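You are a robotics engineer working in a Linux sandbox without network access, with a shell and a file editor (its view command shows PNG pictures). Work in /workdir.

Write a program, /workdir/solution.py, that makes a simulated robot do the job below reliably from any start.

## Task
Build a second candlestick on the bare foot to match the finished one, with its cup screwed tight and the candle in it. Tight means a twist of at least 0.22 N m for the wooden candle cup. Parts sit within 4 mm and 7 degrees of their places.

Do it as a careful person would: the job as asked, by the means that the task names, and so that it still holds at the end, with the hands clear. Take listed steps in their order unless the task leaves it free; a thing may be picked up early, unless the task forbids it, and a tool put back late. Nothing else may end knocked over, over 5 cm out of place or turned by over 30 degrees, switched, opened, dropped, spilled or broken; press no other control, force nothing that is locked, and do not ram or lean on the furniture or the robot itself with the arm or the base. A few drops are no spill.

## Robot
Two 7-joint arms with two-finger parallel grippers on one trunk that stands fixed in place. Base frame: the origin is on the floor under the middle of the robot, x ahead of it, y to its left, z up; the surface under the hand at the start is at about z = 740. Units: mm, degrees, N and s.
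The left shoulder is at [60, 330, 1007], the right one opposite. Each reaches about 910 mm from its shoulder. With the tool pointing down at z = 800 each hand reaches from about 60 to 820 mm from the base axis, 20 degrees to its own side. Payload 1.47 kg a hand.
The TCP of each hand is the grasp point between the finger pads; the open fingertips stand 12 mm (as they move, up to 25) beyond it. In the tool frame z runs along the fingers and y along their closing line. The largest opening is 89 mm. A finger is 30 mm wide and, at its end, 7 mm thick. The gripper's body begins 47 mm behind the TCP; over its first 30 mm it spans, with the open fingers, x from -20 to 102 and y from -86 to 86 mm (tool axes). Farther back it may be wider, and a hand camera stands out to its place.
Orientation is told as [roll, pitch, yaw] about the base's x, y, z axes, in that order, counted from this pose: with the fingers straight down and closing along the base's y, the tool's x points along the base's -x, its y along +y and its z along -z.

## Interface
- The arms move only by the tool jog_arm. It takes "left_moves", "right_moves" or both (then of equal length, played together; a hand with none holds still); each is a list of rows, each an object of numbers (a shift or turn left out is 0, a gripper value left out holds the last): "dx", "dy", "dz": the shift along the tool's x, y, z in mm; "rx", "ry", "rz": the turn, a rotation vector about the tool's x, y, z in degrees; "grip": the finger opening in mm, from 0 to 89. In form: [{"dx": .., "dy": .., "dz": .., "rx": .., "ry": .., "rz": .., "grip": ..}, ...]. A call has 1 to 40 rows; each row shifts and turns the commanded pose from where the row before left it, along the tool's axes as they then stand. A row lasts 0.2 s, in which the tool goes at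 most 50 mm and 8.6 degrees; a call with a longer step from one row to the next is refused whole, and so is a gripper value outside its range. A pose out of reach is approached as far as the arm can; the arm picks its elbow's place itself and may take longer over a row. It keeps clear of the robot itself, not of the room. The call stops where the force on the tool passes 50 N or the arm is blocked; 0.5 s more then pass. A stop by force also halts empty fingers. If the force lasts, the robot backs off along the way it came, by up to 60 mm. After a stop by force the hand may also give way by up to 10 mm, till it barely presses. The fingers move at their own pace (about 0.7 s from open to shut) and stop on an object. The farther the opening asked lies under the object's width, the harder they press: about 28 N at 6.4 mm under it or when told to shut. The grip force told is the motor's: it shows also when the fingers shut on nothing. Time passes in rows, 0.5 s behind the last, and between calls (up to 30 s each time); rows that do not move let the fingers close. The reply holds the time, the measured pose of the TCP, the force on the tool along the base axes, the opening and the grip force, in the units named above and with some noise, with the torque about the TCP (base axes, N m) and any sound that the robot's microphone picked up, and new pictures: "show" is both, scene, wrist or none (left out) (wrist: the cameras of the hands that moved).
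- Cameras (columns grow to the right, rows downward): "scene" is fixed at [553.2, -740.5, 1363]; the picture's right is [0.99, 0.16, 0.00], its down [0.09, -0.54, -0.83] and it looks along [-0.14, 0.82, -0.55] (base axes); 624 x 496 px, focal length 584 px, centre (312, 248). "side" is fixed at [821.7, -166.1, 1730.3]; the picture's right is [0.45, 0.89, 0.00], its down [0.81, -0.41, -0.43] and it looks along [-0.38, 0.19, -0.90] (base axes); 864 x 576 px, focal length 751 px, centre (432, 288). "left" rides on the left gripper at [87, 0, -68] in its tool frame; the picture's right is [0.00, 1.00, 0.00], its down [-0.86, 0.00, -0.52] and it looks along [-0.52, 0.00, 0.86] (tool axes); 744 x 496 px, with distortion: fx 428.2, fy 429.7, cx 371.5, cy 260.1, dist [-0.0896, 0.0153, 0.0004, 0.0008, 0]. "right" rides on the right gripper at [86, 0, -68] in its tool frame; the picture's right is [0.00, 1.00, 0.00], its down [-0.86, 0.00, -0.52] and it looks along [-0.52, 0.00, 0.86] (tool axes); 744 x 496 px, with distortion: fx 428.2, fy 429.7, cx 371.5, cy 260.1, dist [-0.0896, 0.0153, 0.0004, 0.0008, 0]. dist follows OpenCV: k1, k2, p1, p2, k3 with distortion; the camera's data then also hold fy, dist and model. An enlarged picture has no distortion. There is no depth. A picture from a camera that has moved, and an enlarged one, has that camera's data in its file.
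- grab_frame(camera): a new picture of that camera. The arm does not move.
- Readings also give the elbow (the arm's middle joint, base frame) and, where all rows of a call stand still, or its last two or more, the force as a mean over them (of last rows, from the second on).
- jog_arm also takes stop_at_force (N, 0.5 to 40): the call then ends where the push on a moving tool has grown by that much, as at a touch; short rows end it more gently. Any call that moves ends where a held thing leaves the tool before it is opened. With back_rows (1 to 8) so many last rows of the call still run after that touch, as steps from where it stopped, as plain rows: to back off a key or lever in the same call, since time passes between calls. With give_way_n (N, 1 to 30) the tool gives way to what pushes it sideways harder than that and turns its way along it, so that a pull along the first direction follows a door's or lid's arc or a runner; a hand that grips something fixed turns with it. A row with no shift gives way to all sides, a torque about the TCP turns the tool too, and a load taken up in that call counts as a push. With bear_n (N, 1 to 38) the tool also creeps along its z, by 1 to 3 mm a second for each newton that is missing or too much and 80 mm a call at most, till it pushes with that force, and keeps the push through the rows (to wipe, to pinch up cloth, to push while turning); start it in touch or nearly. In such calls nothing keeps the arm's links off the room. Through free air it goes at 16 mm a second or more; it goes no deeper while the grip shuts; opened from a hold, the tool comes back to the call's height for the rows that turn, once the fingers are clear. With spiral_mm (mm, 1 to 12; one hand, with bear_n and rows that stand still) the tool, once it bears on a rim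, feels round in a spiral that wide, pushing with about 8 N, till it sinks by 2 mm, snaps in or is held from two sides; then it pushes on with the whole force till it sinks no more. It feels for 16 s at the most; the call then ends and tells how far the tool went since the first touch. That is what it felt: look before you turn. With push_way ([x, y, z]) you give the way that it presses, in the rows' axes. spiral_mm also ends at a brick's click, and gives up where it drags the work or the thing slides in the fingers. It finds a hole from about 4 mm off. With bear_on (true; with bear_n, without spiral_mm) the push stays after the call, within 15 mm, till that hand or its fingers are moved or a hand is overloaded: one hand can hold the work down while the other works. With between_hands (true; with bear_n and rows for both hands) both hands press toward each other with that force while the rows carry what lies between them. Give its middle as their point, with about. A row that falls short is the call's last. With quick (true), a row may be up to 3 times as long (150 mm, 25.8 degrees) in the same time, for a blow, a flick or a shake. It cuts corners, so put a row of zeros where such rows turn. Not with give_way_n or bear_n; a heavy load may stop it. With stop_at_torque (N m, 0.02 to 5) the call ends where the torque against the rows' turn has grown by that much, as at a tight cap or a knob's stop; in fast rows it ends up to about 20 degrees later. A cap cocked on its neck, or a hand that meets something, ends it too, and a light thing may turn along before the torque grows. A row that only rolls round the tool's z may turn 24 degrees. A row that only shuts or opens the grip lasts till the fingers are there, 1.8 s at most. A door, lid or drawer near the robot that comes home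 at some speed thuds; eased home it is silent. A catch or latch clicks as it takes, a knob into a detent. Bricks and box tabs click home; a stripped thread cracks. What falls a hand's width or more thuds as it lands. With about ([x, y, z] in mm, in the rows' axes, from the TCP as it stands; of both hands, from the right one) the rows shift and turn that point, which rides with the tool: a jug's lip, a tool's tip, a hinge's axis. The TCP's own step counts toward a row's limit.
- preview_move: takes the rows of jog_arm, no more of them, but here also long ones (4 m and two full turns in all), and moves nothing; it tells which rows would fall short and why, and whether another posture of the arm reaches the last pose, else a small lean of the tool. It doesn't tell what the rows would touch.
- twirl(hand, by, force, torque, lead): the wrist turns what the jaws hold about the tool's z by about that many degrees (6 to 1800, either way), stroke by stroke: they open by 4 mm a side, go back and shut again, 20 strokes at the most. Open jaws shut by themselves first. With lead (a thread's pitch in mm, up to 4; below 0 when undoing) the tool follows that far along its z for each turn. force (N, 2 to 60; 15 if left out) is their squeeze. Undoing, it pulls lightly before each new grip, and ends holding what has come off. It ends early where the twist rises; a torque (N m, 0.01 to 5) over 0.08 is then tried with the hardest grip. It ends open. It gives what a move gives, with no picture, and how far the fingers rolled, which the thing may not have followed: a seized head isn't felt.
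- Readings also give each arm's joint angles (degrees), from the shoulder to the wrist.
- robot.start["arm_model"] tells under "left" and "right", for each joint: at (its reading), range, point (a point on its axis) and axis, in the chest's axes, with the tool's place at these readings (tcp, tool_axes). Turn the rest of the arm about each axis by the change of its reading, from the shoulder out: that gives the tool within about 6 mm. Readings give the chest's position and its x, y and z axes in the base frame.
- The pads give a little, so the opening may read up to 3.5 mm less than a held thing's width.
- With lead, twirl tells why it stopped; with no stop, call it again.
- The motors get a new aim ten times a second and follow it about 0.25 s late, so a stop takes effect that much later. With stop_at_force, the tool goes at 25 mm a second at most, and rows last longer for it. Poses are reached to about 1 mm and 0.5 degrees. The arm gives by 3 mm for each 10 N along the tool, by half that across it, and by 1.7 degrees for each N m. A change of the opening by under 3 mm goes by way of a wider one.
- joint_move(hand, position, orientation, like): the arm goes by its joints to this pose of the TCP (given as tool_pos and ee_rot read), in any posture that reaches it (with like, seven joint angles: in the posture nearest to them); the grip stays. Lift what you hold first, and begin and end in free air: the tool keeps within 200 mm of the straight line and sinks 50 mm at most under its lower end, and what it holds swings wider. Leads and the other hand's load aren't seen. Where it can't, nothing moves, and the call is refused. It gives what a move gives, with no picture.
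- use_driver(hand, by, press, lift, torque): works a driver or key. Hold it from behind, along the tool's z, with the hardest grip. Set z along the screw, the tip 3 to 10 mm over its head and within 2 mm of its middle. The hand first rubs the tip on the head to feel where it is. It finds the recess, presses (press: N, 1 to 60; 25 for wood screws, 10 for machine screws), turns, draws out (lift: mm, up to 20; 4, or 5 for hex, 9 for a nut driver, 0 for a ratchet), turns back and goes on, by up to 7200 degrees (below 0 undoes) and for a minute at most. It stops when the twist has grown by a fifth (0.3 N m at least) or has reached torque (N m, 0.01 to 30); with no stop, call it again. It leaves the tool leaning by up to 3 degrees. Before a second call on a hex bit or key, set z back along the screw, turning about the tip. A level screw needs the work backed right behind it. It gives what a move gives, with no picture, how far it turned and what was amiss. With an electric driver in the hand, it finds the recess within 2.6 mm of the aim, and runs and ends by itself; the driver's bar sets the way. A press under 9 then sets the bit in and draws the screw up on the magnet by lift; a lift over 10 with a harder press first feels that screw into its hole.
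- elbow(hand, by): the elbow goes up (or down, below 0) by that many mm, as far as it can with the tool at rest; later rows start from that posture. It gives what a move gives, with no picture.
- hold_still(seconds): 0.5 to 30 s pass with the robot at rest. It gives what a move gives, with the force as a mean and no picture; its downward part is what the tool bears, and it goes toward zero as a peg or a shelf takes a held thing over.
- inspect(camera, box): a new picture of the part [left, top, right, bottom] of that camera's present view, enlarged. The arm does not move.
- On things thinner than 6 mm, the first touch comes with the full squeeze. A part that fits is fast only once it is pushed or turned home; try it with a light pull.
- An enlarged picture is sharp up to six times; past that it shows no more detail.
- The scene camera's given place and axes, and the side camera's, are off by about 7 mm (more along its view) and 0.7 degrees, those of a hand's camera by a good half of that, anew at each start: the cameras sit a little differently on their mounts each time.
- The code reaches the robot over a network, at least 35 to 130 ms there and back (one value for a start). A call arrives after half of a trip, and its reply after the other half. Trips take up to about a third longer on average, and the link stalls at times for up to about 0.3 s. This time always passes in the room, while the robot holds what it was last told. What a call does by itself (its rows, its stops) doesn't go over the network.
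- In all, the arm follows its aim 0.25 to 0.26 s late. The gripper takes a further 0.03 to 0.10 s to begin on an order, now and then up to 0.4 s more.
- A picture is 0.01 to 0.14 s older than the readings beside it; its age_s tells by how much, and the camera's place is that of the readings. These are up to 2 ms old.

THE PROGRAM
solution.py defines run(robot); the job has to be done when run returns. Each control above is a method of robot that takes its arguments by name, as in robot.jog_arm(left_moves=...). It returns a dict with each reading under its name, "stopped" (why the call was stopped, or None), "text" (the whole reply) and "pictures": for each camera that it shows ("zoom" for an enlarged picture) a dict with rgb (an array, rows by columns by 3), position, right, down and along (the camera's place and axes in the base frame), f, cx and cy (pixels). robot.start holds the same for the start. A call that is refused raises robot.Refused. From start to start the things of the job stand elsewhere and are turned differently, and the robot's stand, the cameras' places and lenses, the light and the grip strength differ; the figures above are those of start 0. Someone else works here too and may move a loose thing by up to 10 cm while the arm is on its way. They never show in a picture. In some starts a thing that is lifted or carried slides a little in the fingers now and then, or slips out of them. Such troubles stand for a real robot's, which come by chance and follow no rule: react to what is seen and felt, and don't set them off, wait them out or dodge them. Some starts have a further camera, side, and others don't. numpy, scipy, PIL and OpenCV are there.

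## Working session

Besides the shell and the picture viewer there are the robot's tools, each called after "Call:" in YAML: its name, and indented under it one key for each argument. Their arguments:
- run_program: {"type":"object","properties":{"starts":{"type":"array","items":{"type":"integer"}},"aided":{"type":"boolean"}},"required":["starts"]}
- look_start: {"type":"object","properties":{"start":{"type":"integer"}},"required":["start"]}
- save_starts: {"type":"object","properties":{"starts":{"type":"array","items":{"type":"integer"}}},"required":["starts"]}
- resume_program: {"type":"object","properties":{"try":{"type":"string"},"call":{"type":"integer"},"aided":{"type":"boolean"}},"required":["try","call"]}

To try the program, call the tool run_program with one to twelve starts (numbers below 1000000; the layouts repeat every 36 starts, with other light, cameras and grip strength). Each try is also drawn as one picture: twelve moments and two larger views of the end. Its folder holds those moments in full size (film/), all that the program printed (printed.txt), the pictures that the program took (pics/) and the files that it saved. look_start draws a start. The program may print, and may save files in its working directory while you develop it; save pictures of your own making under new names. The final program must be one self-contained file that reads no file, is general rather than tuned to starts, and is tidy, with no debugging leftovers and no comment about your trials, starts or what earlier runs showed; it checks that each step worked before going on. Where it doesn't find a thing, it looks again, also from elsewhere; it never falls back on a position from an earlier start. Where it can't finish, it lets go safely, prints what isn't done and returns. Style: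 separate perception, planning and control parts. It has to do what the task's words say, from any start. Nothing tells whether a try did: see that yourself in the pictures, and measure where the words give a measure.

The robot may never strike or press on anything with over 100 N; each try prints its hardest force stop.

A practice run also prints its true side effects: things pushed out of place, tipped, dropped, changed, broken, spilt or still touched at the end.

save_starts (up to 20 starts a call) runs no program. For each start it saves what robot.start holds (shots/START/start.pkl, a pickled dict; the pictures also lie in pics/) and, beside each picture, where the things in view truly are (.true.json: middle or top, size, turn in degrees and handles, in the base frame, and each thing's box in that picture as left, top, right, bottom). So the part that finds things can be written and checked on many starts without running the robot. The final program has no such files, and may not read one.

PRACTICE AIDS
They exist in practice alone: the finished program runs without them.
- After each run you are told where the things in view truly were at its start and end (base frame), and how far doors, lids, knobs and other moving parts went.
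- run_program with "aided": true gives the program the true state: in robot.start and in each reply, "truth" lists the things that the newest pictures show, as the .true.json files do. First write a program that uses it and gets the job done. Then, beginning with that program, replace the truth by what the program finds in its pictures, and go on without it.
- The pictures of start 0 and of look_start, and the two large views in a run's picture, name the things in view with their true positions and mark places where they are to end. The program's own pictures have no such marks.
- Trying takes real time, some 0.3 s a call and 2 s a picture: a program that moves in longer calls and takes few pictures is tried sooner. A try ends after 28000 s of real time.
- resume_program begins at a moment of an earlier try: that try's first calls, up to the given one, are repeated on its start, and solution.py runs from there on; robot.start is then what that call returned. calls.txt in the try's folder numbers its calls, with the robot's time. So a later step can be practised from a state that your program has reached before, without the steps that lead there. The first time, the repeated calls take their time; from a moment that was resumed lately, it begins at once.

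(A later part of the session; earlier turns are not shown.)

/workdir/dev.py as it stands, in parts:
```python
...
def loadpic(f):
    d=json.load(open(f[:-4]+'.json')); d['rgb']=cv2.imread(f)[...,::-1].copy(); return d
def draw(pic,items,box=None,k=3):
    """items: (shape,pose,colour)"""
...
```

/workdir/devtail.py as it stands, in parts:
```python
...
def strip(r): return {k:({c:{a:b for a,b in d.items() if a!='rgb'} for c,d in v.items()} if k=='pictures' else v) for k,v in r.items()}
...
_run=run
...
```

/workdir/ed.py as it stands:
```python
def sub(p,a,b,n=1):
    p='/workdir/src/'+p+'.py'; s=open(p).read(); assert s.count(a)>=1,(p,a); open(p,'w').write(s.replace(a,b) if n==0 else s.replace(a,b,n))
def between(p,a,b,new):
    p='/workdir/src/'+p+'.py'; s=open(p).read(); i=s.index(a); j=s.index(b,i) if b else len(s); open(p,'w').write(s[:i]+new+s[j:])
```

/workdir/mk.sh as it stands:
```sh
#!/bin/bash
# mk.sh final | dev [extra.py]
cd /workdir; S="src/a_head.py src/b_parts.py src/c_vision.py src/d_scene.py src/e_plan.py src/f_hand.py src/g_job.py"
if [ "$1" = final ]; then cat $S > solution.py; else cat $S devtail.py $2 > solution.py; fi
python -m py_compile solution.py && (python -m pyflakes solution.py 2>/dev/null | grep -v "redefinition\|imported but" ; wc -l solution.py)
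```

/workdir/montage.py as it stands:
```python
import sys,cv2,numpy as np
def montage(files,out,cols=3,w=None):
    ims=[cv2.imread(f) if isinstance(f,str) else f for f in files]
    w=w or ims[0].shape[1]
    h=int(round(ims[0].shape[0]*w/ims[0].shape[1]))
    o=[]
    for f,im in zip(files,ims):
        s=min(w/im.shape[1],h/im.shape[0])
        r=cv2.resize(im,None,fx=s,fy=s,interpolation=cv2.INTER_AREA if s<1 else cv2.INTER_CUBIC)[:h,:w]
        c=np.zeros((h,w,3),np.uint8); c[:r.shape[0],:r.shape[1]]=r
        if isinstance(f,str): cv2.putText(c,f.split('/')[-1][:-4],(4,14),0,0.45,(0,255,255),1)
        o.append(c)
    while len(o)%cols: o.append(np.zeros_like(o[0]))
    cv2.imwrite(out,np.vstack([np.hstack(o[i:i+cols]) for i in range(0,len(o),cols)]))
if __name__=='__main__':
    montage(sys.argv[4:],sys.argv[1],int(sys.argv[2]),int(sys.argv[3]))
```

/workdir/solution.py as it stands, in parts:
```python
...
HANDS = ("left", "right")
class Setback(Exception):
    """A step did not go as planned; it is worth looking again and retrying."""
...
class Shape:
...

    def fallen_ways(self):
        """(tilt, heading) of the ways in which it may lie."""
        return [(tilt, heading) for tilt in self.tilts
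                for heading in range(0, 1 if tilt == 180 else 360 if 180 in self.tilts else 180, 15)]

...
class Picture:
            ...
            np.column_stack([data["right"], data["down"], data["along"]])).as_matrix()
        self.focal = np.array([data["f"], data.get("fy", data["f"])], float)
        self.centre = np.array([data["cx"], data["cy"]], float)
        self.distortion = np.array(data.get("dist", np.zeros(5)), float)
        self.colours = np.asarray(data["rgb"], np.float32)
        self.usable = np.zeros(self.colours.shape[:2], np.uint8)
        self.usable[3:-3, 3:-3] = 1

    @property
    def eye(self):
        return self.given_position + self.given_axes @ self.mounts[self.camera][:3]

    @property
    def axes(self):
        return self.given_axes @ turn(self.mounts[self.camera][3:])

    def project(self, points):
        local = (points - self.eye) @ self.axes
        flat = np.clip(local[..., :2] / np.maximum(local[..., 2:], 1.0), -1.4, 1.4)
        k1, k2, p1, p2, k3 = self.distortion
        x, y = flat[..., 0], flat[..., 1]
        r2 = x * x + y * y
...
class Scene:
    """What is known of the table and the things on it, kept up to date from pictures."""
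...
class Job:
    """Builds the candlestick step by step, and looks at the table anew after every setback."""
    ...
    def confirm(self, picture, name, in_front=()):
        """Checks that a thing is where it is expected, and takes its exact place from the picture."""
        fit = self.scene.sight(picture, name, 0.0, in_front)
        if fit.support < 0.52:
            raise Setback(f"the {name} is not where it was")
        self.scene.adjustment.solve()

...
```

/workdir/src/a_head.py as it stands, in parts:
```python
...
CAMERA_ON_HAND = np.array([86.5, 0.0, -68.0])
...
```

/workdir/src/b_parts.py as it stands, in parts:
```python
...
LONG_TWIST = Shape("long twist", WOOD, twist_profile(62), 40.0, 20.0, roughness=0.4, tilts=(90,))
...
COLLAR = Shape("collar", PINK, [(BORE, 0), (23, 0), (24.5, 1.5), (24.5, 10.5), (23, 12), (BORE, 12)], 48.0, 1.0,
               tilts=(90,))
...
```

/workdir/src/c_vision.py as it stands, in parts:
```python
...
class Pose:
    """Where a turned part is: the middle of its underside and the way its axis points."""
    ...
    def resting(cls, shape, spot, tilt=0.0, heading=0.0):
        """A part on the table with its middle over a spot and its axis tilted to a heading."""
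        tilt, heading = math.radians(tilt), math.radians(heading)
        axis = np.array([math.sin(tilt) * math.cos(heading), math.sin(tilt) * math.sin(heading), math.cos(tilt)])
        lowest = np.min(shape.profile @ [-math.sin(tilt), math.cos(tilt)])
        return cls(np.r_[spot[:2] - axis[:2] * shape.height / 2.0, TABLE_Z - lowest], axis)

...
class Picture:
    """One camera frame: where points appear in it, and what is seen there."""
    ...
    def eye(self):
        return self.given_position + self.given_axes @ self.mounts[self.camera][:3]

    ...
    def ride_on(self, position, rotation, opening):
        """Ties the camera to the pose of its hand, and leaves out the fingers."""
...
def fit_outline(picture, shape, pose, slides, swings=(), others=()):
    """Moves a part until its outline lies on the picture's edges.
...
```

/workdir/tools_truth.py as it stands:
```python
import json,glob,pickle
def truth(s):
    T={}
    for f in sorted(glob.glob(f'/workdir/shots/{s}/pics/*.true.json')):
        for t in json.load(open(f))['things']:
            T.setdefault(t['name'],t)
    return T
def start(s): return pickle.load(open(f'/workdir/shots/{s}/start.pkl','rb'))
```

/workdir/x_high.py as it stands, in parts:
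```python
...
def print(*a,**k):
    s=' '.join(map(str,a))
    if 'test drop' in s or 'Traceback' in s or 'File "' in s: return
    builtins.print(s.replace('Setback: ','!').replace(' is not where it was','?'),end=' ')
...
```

View /workdir/my/m1.png

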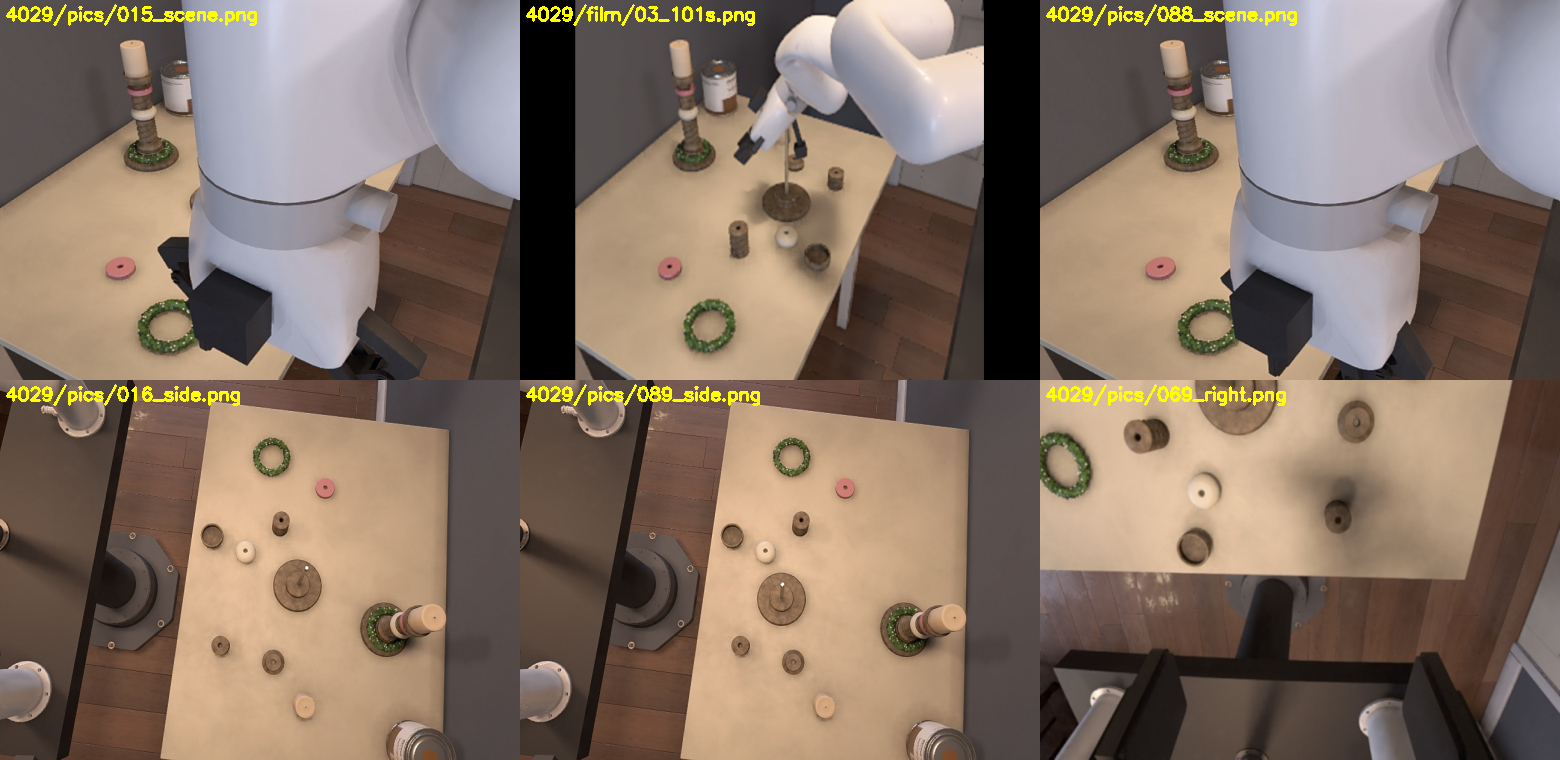

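View /workdir/my/m2.png

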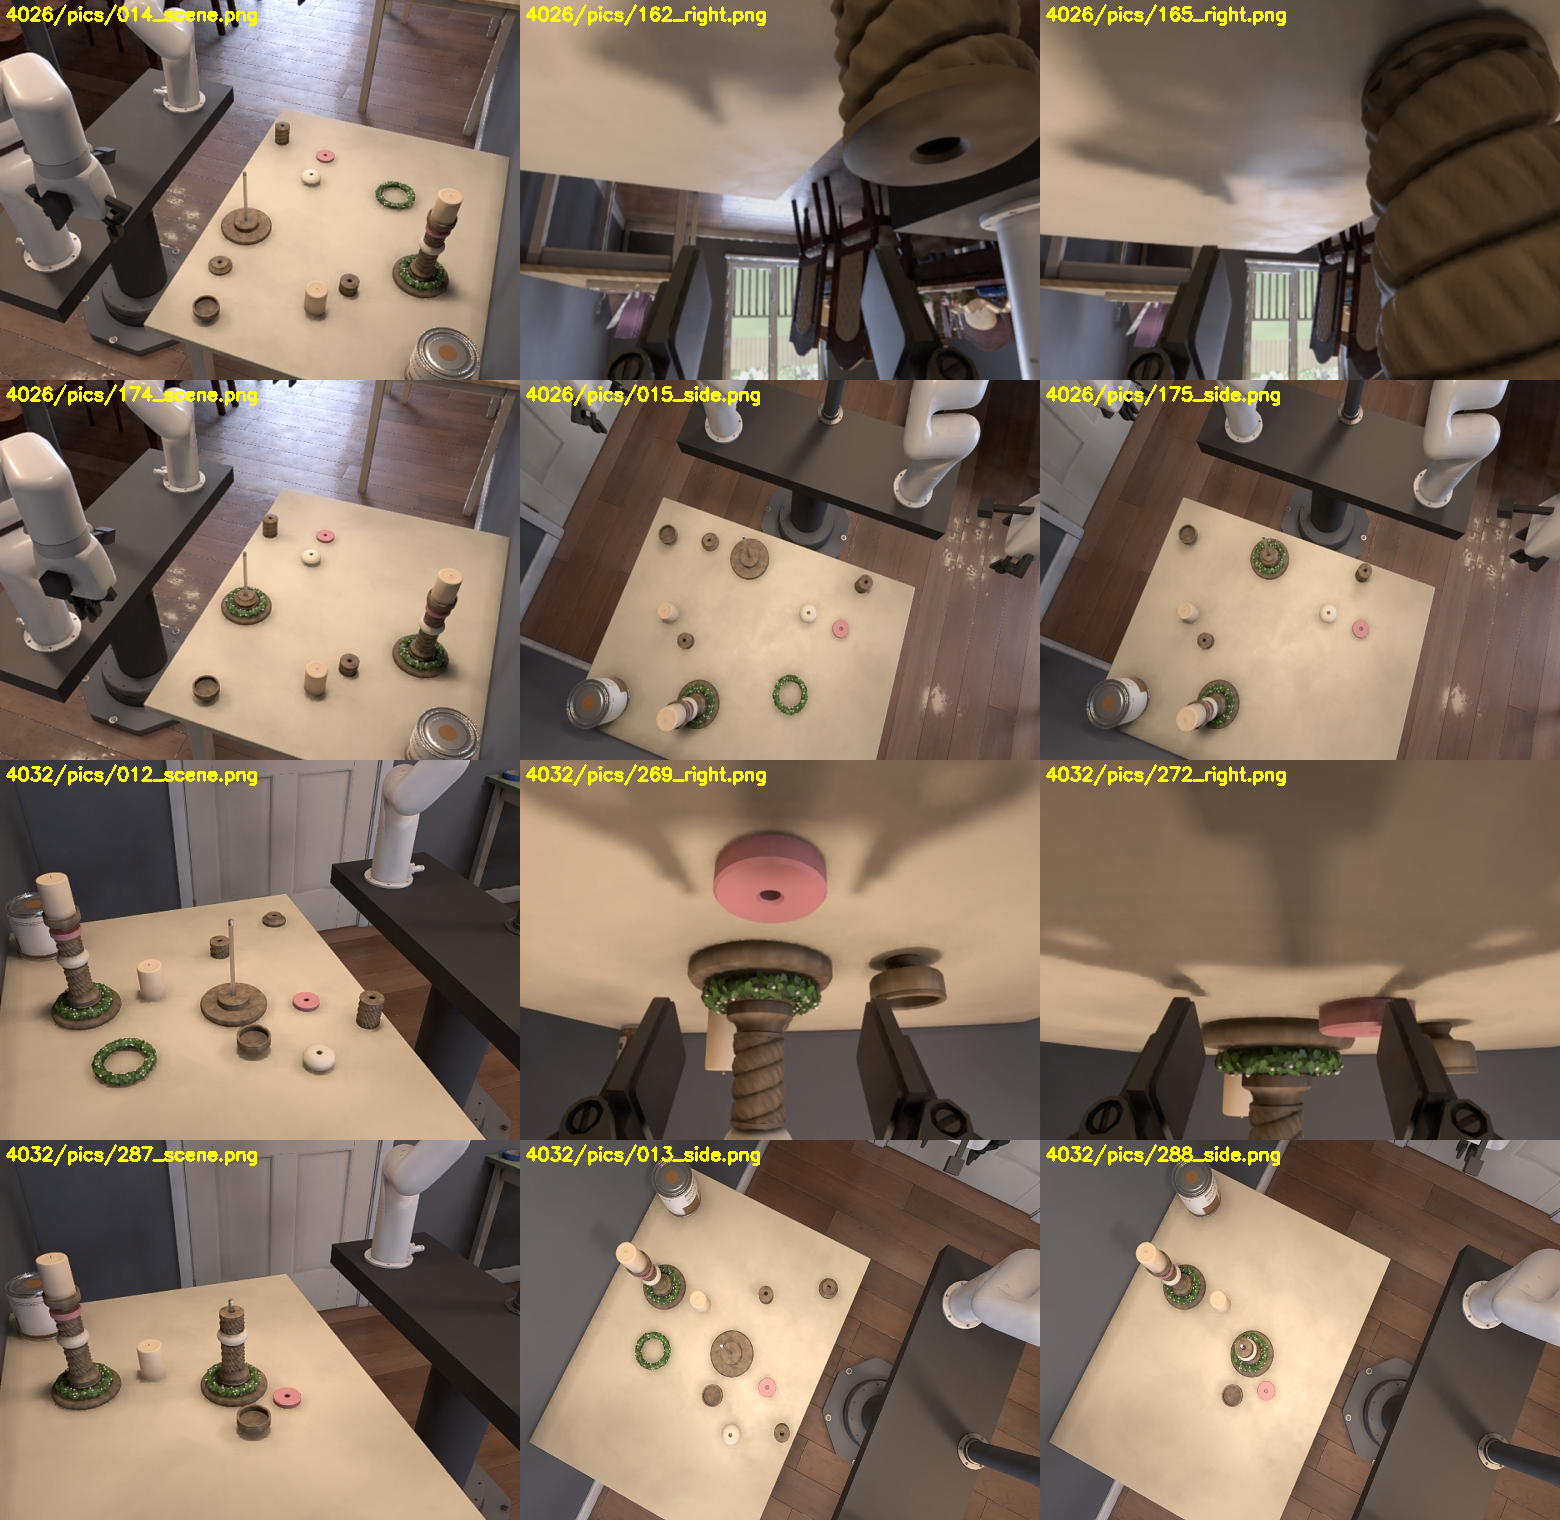

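```bash
cd /workdir; cat > t_fp.py <<'EOF'
from dev import *
def pic(f):
    cam=f[:-4].split('_')[-1]; d=loadpic(f)
    R=np.column_stack([d['right'],d['down'],d['along']])@np.array([[0,1,0],[-.857,0,-.515],[-.515,0,.857]])
    return cam,d,(np.array(d['position'])-R@CAMERA_ON_HAND,R)
ims=[]
for run,sh,xy,files in (('034_start4026',LONG_TWIST,(401,252),('162_right','165_right')),('034_start4032',COLLAR,(470,105),('269_right','272_right'))):
    for f in files:
        cam,d,(p,R)=pic(f'runs/{run}/pics/{f}.png'); P=Picture(cam,d,{cam:np.ones(6)*1e-9}); P.ride_on(p,R,sh.width+24)
        pose=Pose.resting(sh,np.array(xy,float)); best=None
        for s in (1.0,1.5,2.5):
            fit=fit_outline(P,sh,pose,np.eye(3)*s); print(run,f,s,'sup %.2f vis %.2f'%(fit.support,fit.visible),fit.pose.base-pose.base)
        ims.append(draw(P,[(sh,fit.pose,(0,255,255))]))
cv2.imwrite('my/m1.png',np.hstack([cv2.resize(i,(400,400)) for i in ims]))
EOF
OMP_NUM_THREADS=1 python t_fp.py
cat runs/0{26,27,28,32}_start*/trace.txt 2>/dev/null | grep -A1 "FIT" | awk '/FIT/{l=$0;next} /CONFIRM/{print l}' | sed -E 's/.*FIT (.*) sup ([0-9.]+) vis ([0-9.]+).*/\1,\2/' | python -c "
import sys,collections,numpy as np
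D=collections.defaultdict(list)
for l in sys.stdin:
    n,s=l.strip().split(','); D[n].append(float(s))
for n,v in D.items(): print(n,len(v),np.round(np.percentile(v,[0,1,3,10,50]),2))"
```

```text
034_start4026 162_right 1.0 sup 0.64 vis 1.00 [0.47 0.5  1.53]
034_start4026 162_right 1.5 sup 0.64 vis 1.00 [0.67 0.1  1.83]
034_start4026 162_right 2.5 sup 0.62 vis 1.00 [ 2.6  -3.07 -2.54]
034_start4026 165_right 1.0 sup 0.68 vis 1.00 [ 0.59 -1.42 -1.09]
034_start4026 165_right 1.5 sup 0.69 vis 1.00 [ 0.62 -1.49 -1.1 ]
034_start4026 165_right 2.5 sup 0.73 vis 1.00 [-0.51  6.74 -0.28]
034_start4032 269_right 1.0 sup 0.27 vis 1.00 [ 0.02 -2.98  2.81]
034_start4032 269_right 1.5 sup 0.27 vis 1.00 [ 0.14 -3.01  2.8 ]
034_start4032 269_right 2.5 sup 0.70 vis 1.00 [ 0.54 -4.36 -6.28]
034_start4032 272_right 1.0 sup 0.58 vis 1.00 [1.27 0.4  2.54]
034_start4032 272_right 1.5 sup 0.60 vis 1.00 [-1.28  0.49 -3.61]
034_start4032 272_right 2.5 sup 0.55 vis 1.00 [-1.37  0.53 -3.58]
cup 48 [0.61 0.62 0.64 0.68 0.82]
candle 64 [0.89 0.89 0.89 0.92 0.97]
long twist 81 [0.55 0.76 0.83 0.86 0.94]
bead 46 [0.65 0.67 0.7  0.73 0.92]
short twist 52 [0.88 0.89 0.9  0.91 0.96]
ring 49 [0.87 0.88 0.89 0.94 0.98]
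foot 196 [0.69 0.72 0.75 0.82 0.93]
bell 52 [0.62 0.63 0.64 0.67 0.78]
collar 18 [0.76 0.76 0.76 0.77 0.9 ]
```

View /workdir/my/m1.png

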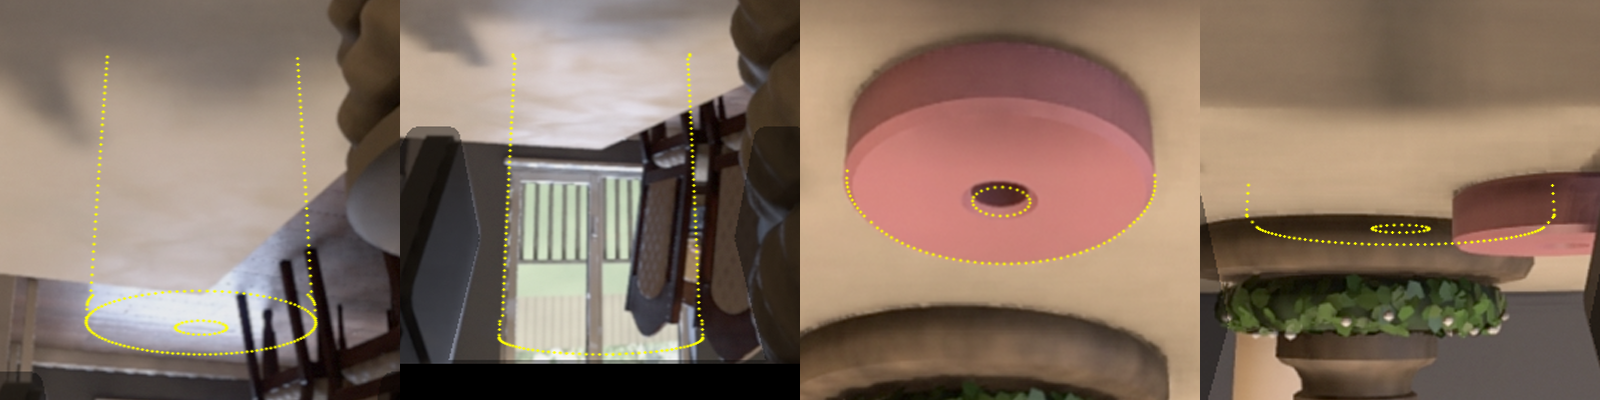

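```bash
cd /workdir; cat > t_sup.py <<'EOF'
import glob,re,collections,numpy as np
G=collections.defaultdict(list); B=collections.defaultdict(list)
for f in sorted(glob.glob('runs/0[23]*_start*/trace.txt')):
    if int(f[5:8])<22: continue
    L=open(f).read().split('\n')
    for a,b in zip(L,L[1:]):
        m=re.search(r'FIT (.*) sup ([\d.]+) vis ([\d.]+).*seen \[(.*?)\] true \[(.*?)\] tilt (\S+)',a)
        if not m or not('CONFIRM' in b or 'not where it was' in b): continue
        seen=np.array(m[4].split(),float); true=np.array(m[5].split(','),float); t=float(m[6]) if m[6]!='None' else 0
        if float(m[3])==0: continue
        (G if np.linalg.norm(seen-true)<8 else B)[m[1],t>20].append((float(m[2]),f[5:-10],a.split()[0]))
for k in sorted(G):
    print(k,len(G[k]),'low:',[x[0] for x in sorted(G[k])[:7]],'| wrong:',[x[0] for x in sorted(B[k])][-8:])
print([x for k in G if 'twist' in k[0] or k[0]=='collar' for x in G[k] if x[0]<0.76])
EOF
python t_sup.py
```

```text
('bead', False) 131 low: [0.1, 0.62, 0.65, 0.65, 0.65, 0.66, 0.67] | wrong: [0.07, 0.1, 0.39]
('bead', True) 4 low: [0.79, 0.83, 0.97, 1.0] | wrong: []
('bell', False) 143 low: [0.62, 0.62, 0.63, 0.64, 0.65, 0.65, 0.66] | wrong: [0.03, 0.08, 0.09, 0.35]
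('bell', True) 14 low: [0.9, 0.9, 0.91, 0.92, 0.93, 0.94, 0.94] | wrong: []
('candle', False) 140 low: [0.8, 0.8, 0.82, 0.85, 0.87, 0.87, 0.87] | wrong: []
('candle', True) 40 low: [0.88, 0.88, 0.89, 0.9, 0.9, 0.91, 0.92] | wrong: []
('collar', False) 98 low: [0.75, 0.76, 0.76, 0.77, 0.77, 0.77, 0.77] | wrong: [0.11]
('collar', True) 2 low: [0.81, 0.99] | wrong: []
('cup', False) 148 low: [0.6, 0.61, 0.61, 0.62, 0.63, 0.65, 0.66] | wrong: [0.12]
('cup', True) 16 low: [0.53, 0.59, 0.6, 0.62, 0.62, 0.64, 0.65] | wrong: []
('long twist', False) 136 low: [0.8, 0.81, 0.83, 0.83, 0.84, 0.84, 0.84] | wrong: [0.2, 0.22, 0.32, 0.36, 0.55]
('long twist', True) 36 low: [0.86, 0.87, 0.9, 0.9, 0.9, 0.92, 0.93] | wrong: []
('ring', False) 118 low: [0.88, 0.89, 0.89, 0.91, 0.92, 0.92, 0.92] | wrong: [0.04, 0.27, 0.48]
('ring', True) 6 low: [0.87, 0.95, 0.97, 0.99, 0.99, 1.0] | wrong: []
('short twist', False) 125 low: [0.78, 0.8, 0.84, 0.86, 0.87, 0.88, 0.88] | wrong: []
('short twist', True) 18 low: [0.89, 0.92, 0.93, 0.93, 0.94, 0.95, 0.95] | wrong: []
[(0.75, '023_start53', '544')]
```

```bash
cd /workdir; cat > /tmp/e3.py <<'EOF'
import sys; sys.path.insert(0,'/workdir')
from ed import *
sub('g_job','''        if fit.support < 0.52:
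            raise Setback(f"the {name} is not where it was")''','''        if fit.support < self.scene.things[name].shape.least_support:
            raise Setback(f"the {name} is not where it was")''')
sub('b_parts','''    def fallen_ways(self):''','''    @property
    def least_support(self):
        """The share of its outline that must lie on edges; a rough one meets stray edges more easily."""
        return 0.68 if self.roughness > 0.3 else 0.52

    def fallen_ways(self):''')
EOF
python /tmp/e3.py; ./mk.sh final; awk 'length>120' solution.py | wc -l; diff my/solution_034.py solution.py; md5sum solution.py; for d in runs/034_*; do ls $d/pics/000_side.png 2>/dev/null | wc -l; done | tr '\n' ' '; grep -n "#" solution.py | grep -v -- "-----" | cut -c1-150; grep -n "open(\|import \|print(" solution.py
```

```text
1923 solution.py
0
79a80,84
>     @property
>     def least_support(self):
>         """The share of its outline that must lie on edges; a rough one meets stray edges more easily."""
>         return 0.68 if self.roughness > 0.3 else 0.52
> 
1718c1723
<         if fit.support < 0.52:
---
>         if fit.support < self.scene.things[name].shape.least_support:
476c316c44681ea1175a449ee1982f64  solution.py
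1 1 1 1 1 1 1 1 1 1 1 1 55:# The things of the job
152:# The cup first rests on its thread. The finger inside the ring stops on the boss, and the ring
153:# drifts towards the fingers as it drops from there.
174:# Perception: outlines in single pictures
490:# Perception: the table and what is on it
871:# Planning
1404:# Control
1601:    # The course of the job
1677:    # Looking
1727:    # Moving about
1747:    # Handling
1868:    # The cup's thread
7:import contextlib
8:import functools
9:import itertools
10:import math
11:from dataclasses import dataclass, field
13:import cv2
14:import numpy as np
15:from scipy import linalg, ndimage
16:from scipy.spatial.transform import Rotation
1613:                print(f"Setback: {setback}.")
1922:        print(f"Stopping: {reason}. Not done: {', '.join(job.remaining()) or 'take the hands away'}.")
```

```bash
cd /workdir; python - <<'EOF'
import glob,pickle,os
n=w=0
for f in glob.glob('/workdir/shots/*/start.pkl'):
    st=pickle.load(open(f,'rb')); n+=1; w+='side' in st['pictures']
print('saved starts',n,'with side',w)
n=w=0
for f in glob.glob('/workdir/runs/0[23]*/log.pkl'):
    try: st,_=pickle.load(open(f,'rb'))
    except Exception: continue
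    n+=1; w+='side' in st['pictures']
print('logged runs',n,'with side',w)
EOF
```

```text
saved starts 36 with side 36
logged runs 80 with side 78
```

```bash
cd /workdir; cp solution.py my/solution_036.py
cat > x_noside.py <<'EOF'

def experiment(robot):
    _init_job=Job.__init__
    def _no_side(job,robot):
        _init_job(job,robot); job.fixed_cameras=['scene']; job.scene=Scene([*HANDS,'scene']); job.tactics.scene=job.scene
    Job.__init__=_no_side
    _run(robot)
EOF
./mk.sh dev x_noside.py
```

```text
1995 solution.py
```

Call:
run_program:
  starts: [130,137,141,146,148,161]
  aided: true

```text
start 130: the program ran to its end; ended at 560 s after 395 calls; force stops 0; side effects: none; picture: runs/035_start130/film.png
truly, at the start (base frame, mm): candlestick foot middle [737.0, 139.0, 840.0], turned 33.0 degrees; boxwood ring middle [453.0, -7.0, 748.0], turned 178.0 degrees; turned bell middle [729.0, -170.0, 750.0], turned -4.0 degrees; long twist middle [473.0, 101.0, 771.0], turned -65.0 degrees; wooden bead middle [615.0, -32.0, 753.0], turned -40.0 degrees; short twist middle [554.0, -240.0, 759.0], turned 102.0 degrees; wooden collar middle [558.0, 216.0, 746.0], turned 59.0 degrees; small pillar candle middle [739.0, -70.0, 777.0], turned -130.0 degrees; wooden candle cup middle [501.0, -144.0, 756.0], turned -174.0 degrees
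truly, at the end (base frame, mm): candlestick foot middle [698.0, 155.0, 840.0], turned 23.0 degrees; boxwood ring middle [697.0, 155.0, 762.0], turned -179.0 degrees; turned bell middle [697.0, 155.0, 780.0], turned -4.0 degrees; long twist middle [697.0, 155.0, 821.0], turned -40.0 degrees; wooden bead middle [698.0, 155.0, 865.0], turned -28.0 degrees; short twist middle [697.0, 155.0, 897.0], turned 142.0 degrees; wooden collar middle [698.0, 155.0, 922.0], turned 28.0 degrees; small pillar candle middle [697.0, 154.0, 984.0], turned -100.0 degrees; wooden candle cup middle [698.0, 155.0, 944.0], turned -176.0 degrees
END t 559.5 calls 395 cpu 27 left []

start 137: the program ran to its end; ended at 702 s after 488 calls; force stops 0; side effects: none; picture: runs/035_start137/film.png
truly, at the start (base frame, mm): candlestick foot middle [748.0, 158.0, 840.0], turned 84.0 degrees; boxwood ring middle [574.0, 247.0, 748.0], turned 110.0 degrees; turned bell middle [511.0, -108.0, 750.0], turned -37.0 degrees; long twist middle [492.0, 385.0, 771.0], turned 137.0 degrees; wooden bead middle [596.0, -18.0, 753.0], turned -52.0 degrees; short twist middle [597.0, 78.0, 759.0], turned 78.0 degrees; wooden collar middle [402.0, -24.0, 746.0], turned 16.0 degrees; small pillar candle middle [631.0, -289.0, 777.0], turned 169.0 degrees; wooden candle cup middle [672.0, -104.0, 756.0], turned 7.0 degrees
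truly, at the end (base frame, mm): candlestick foot middle [693.0, 188.0, 840.0], turned 70.0 degrees; boxwood ring middle [695.0, 189.0, 762.0], turned 81.0 degrees; turned bell middle [693.0, 188.0, 780.0], turned -19.0 degrees; long twist middle [693.0, 188.0, 821.0], turned 81.0 degrees; wooden bead middle [693.0, 188.0, 865.0], turned -49.0 degrees; short twist middle [692.0, 188.0, 897.0], turned 66.0 degrees; wooden collar middle [692.0, 188.0, 922.0], turned 49.0 degrees; small pillar candle middle [693.0, 188.0, 984.0], turned -118.0 degrees; wooden candle cup middle [693.0, 188.0, 944.0], turned -55.0 degrees
Setback: the ring slipped out of the right hand.
END t 701.8 calls 488 cpu 39 left []

start 141: the program ran to its end; ended at 691 s after 478 calls; force stops 0; side effects: none; picture: runs/035_start141/film.png
truly, at the start (base frame, mm): candlestick foot middle [676.0, -27.0, 840.0], turned 52.0 degrees; boxwood ring middle [579.0, 277.0, 748.0], turned -29.0 degrees; turned bell middle [635.0, -202.0, 750.0], turned -13.0 degrees; long twist middle [619.0, 104.0, 771.0], turned -152.0 degrees; wooden bead middle [540.0, 34.0, 753.0], turned -8.0 degrees; short twist middle [507.0, -182.0, 759.0], turned -163.0 degrees; wooden collar middle [725.0, 214.0, 746.0], turned -100.0 degrees; small pillar candle middle [712.0, -281.0, 777.0], turned -19.0 degrees; wooden candle cup middle [453.0, 59.0, 756.0], turned -124.0 degrees; finished candlestick middle [898.0, -100.0, 881.0], turned -90.0 degrees; wood stain tin middle [968.0, -340.0, 799.0], turned -70.0 degrees
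truly, at the end (base frame, mm): candlestick foot middle [656.0, -36.0, 840.0], turned 54.0 degrees; boxwood ring middle [655.0, -39.0, 762.0], turned -46.0 degrees; turned bell middle [656.0, -37.0, 780.0], turned 8.0 degrees; long twist middle [655.0, -36.0, 821.0], turned -161.0 degrees; wooden bead middle [656.0, -36.0, 865.0], turned -27.0 degrees; short twist middle [656.0, -36.0, 897.0], turned -142.0 degrees; wooden collar middle [655.0, -36.0, 922.0], turned -121.0 degrees; small pillar candle middle [656.0, -37.0, 984.0], turned 1.0 degrees; wooden candle cup middle [656.0, -36.0, 944.0], turned 134.0 degrees
Setback: the ring is not where it was.
END t 691.4 calls 478 cpu 35 left []

start 146: the program ran to its end; ended at 570 s after 392 calls; force stops 0; side effects: none; picture: runs/035_start146/film.png
truly, at the start (base frame, mm): candlestick foot middle [669.0, 156.0, 840.0], turned 40.0 degrees; boxwood ring middle [862.0, 243.0, 748.0], turned 18.0 degrees; turned bell middle [605.0, -56.0, 750.0], turned 56.0 degrees; long twist middle [695.0, 318.0, 771.0], turned -113.0 degrees; wooden bead middle [688.0, -81.0, 753.0], turned -72.0 degrees; short twist middle [823.0, 82.0, 759.0], turned -135.0 degrees; wooden collar middle [686.0, 415.0, 746.0], turned 125.0 degrees; small pillar candle middle [825.0, -74.0, 777.0], turned -25.0 degrees; wooden candle cup middle [618.0, -197.0, 756.0], turned -170.0 degrees
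truly, at the end (base frame, mm): candlestick foot middle [675.0, 157.0, 840.0], turned 31.0 degrees; boxwood ring middle [676.0, 157.0, 762.0], turned -11.0 degrees; turned bell middle [676.0, 156.0, 780.0], turned 67.0 degrees; long twist middle [676.0, 157.0, 821.0], turned -126.0 degrees; wooden bead middle [675.0, 156.0, 865.0], turned -45.0 degrees; short twist middle [675.0, 156.0, 897.0], turned -125.0 degrees; wooden collar middle [676.0, 156.0, 922.0], turned 86.0 degrees; small pillar candle middle [675.0, 157.0, 984.0], turned -4.0 degrees; wooden candle cup middle [675.0, 157.0, 944.0], turned 166.0 degrees
END t 569.6 calls 392 cpu 26 left []

start 148: the program ran to its end; ended at 569 s after 389 calls; force stops 0; side effects: none; picture: runs/035_start148/film.png
truly, at the start (base frame, mm): candlestick foot middle [671.0, 6.0, 840.0], turned -3.0 degrees; boxwood ring middle [763.0, 251.0, 748.0], turned 15.0 degrees; turned bell middle [550.0, 197.0, 750.0], turned -70.0 degrees; long twist middle [485.0, 314.0, 771.0], turned 75.0 degrees; wooden bead middle [453.0, 424.0, 753.0], turned 92.0 degrees; short twist middle [467.0, 200.0, 759.0], turned 82.0 degrees; wooden collar middle [420.0, 129.0, 746.0], turned -77.0 degrees; small pillar candle middle [559.0, -141.0, 777.0], turned 15.0 degrees; wooden candle cup middle [447.0, -1.0, 756.0], turned 71.0 degrees; finished candlestick middle [848.0, 0.0, 881.0], turned -90.0 degrees
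truly, at the end (base frame, mm): candlestick foot middle [641.0, 19.0, 840.0], turned -4.0 degrees; boxwood ring middle [642.0, 19.0, 762.0], turned -14.0 degrees; turned bell middle [641.0, 20.0, 780.0], turned -72.0 degrees; long twist middle [641.0, 20.0, 821.0], turned 42.0 degrees; wooden bead middle [641.0, 19.0, 865.0], turned 33.0 degrees; short twist middle [641.0, 19.0, 897.0], turned 53.0 degrees; wooden collar middle [641.0, 19.0, 922.0], turned -94.0 degrees; small pillar candle middle [641.0, 18.0, 984.0], turned 22.0 degrees; wooden candle cup middle [641.0, 19.0, 944.0], turned -4.0 degrees
END t 569.0 calls 389 cpu 25 left []

start 161: the program ran to its end; ended at 623 s after 416 calls; force stops 0; side effects: none; picture: runs/035_start161/film.png
truly, at the start (base frame, mm): candlestick foot middle [652.0, 143.0, 840.0], turned 87.0 degrees; boxwood ring middle [813.0, 176.0, 748.0], turned -111.0 degrees; turned bell middle [562.0, -119.0, 750.0], turned -169.0 degrees; long twist middle [741.0, 313.0, 771.0], turned 24.0 degrees; wooden bead middle [600.0, -7.0, 753.0], turned -29.0 degrees; short twist middle [797.0, -184.0, 759.0], turned -58.0 degrees; wooden collar middle [638.0, 306.0, 746.0], turned -110.0 degrees; small pillar candle middle [805.0, 34.0, 777.0], turned -34.0 degrees; wooden candle cup middle [602.0, -231.0, 756.0], turned -48.0 degrees
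truly, at the end (base frame, mm): candlestick foot middle [661.0, 150.0, 840.0], turned 73.0 degrees; boxwood ring middle [661.0, 150.0, 762.0], turned -153.0 degrees; turned bell middle [662.0, 150.0, 780.0], turned -152.0 degrees; long twist middle [661.0, 150.0, 821.0], turned -10.0 degrees; wooden bead middle [662.0, 151.0, 865.0], turned -33.0 degrees; short twist middle [662.0, 150.0, 897.0], turned -41.0 degrees; wooden collar middle [662.0, 150.0, 922.0], turned -134.0 degrees; small pillar candle middle [661.0, 150.0, 984.0], turned -35.0 degrees; wooden candle cup middle [661.0, 150.0, 944.0], turned -28.0 degrees
END t 623.3 calls 416 cpu 27 left []
```

```bash
cd /workdir; ./mk.sh final; md5sum solution.py my/solution_036.py
```

```text
1923 solution.py
476c316c44681ea1175a449ee1982f64  solution.py
476c316c44681ea1175a449ee1982f64  my/solution_036.py
```

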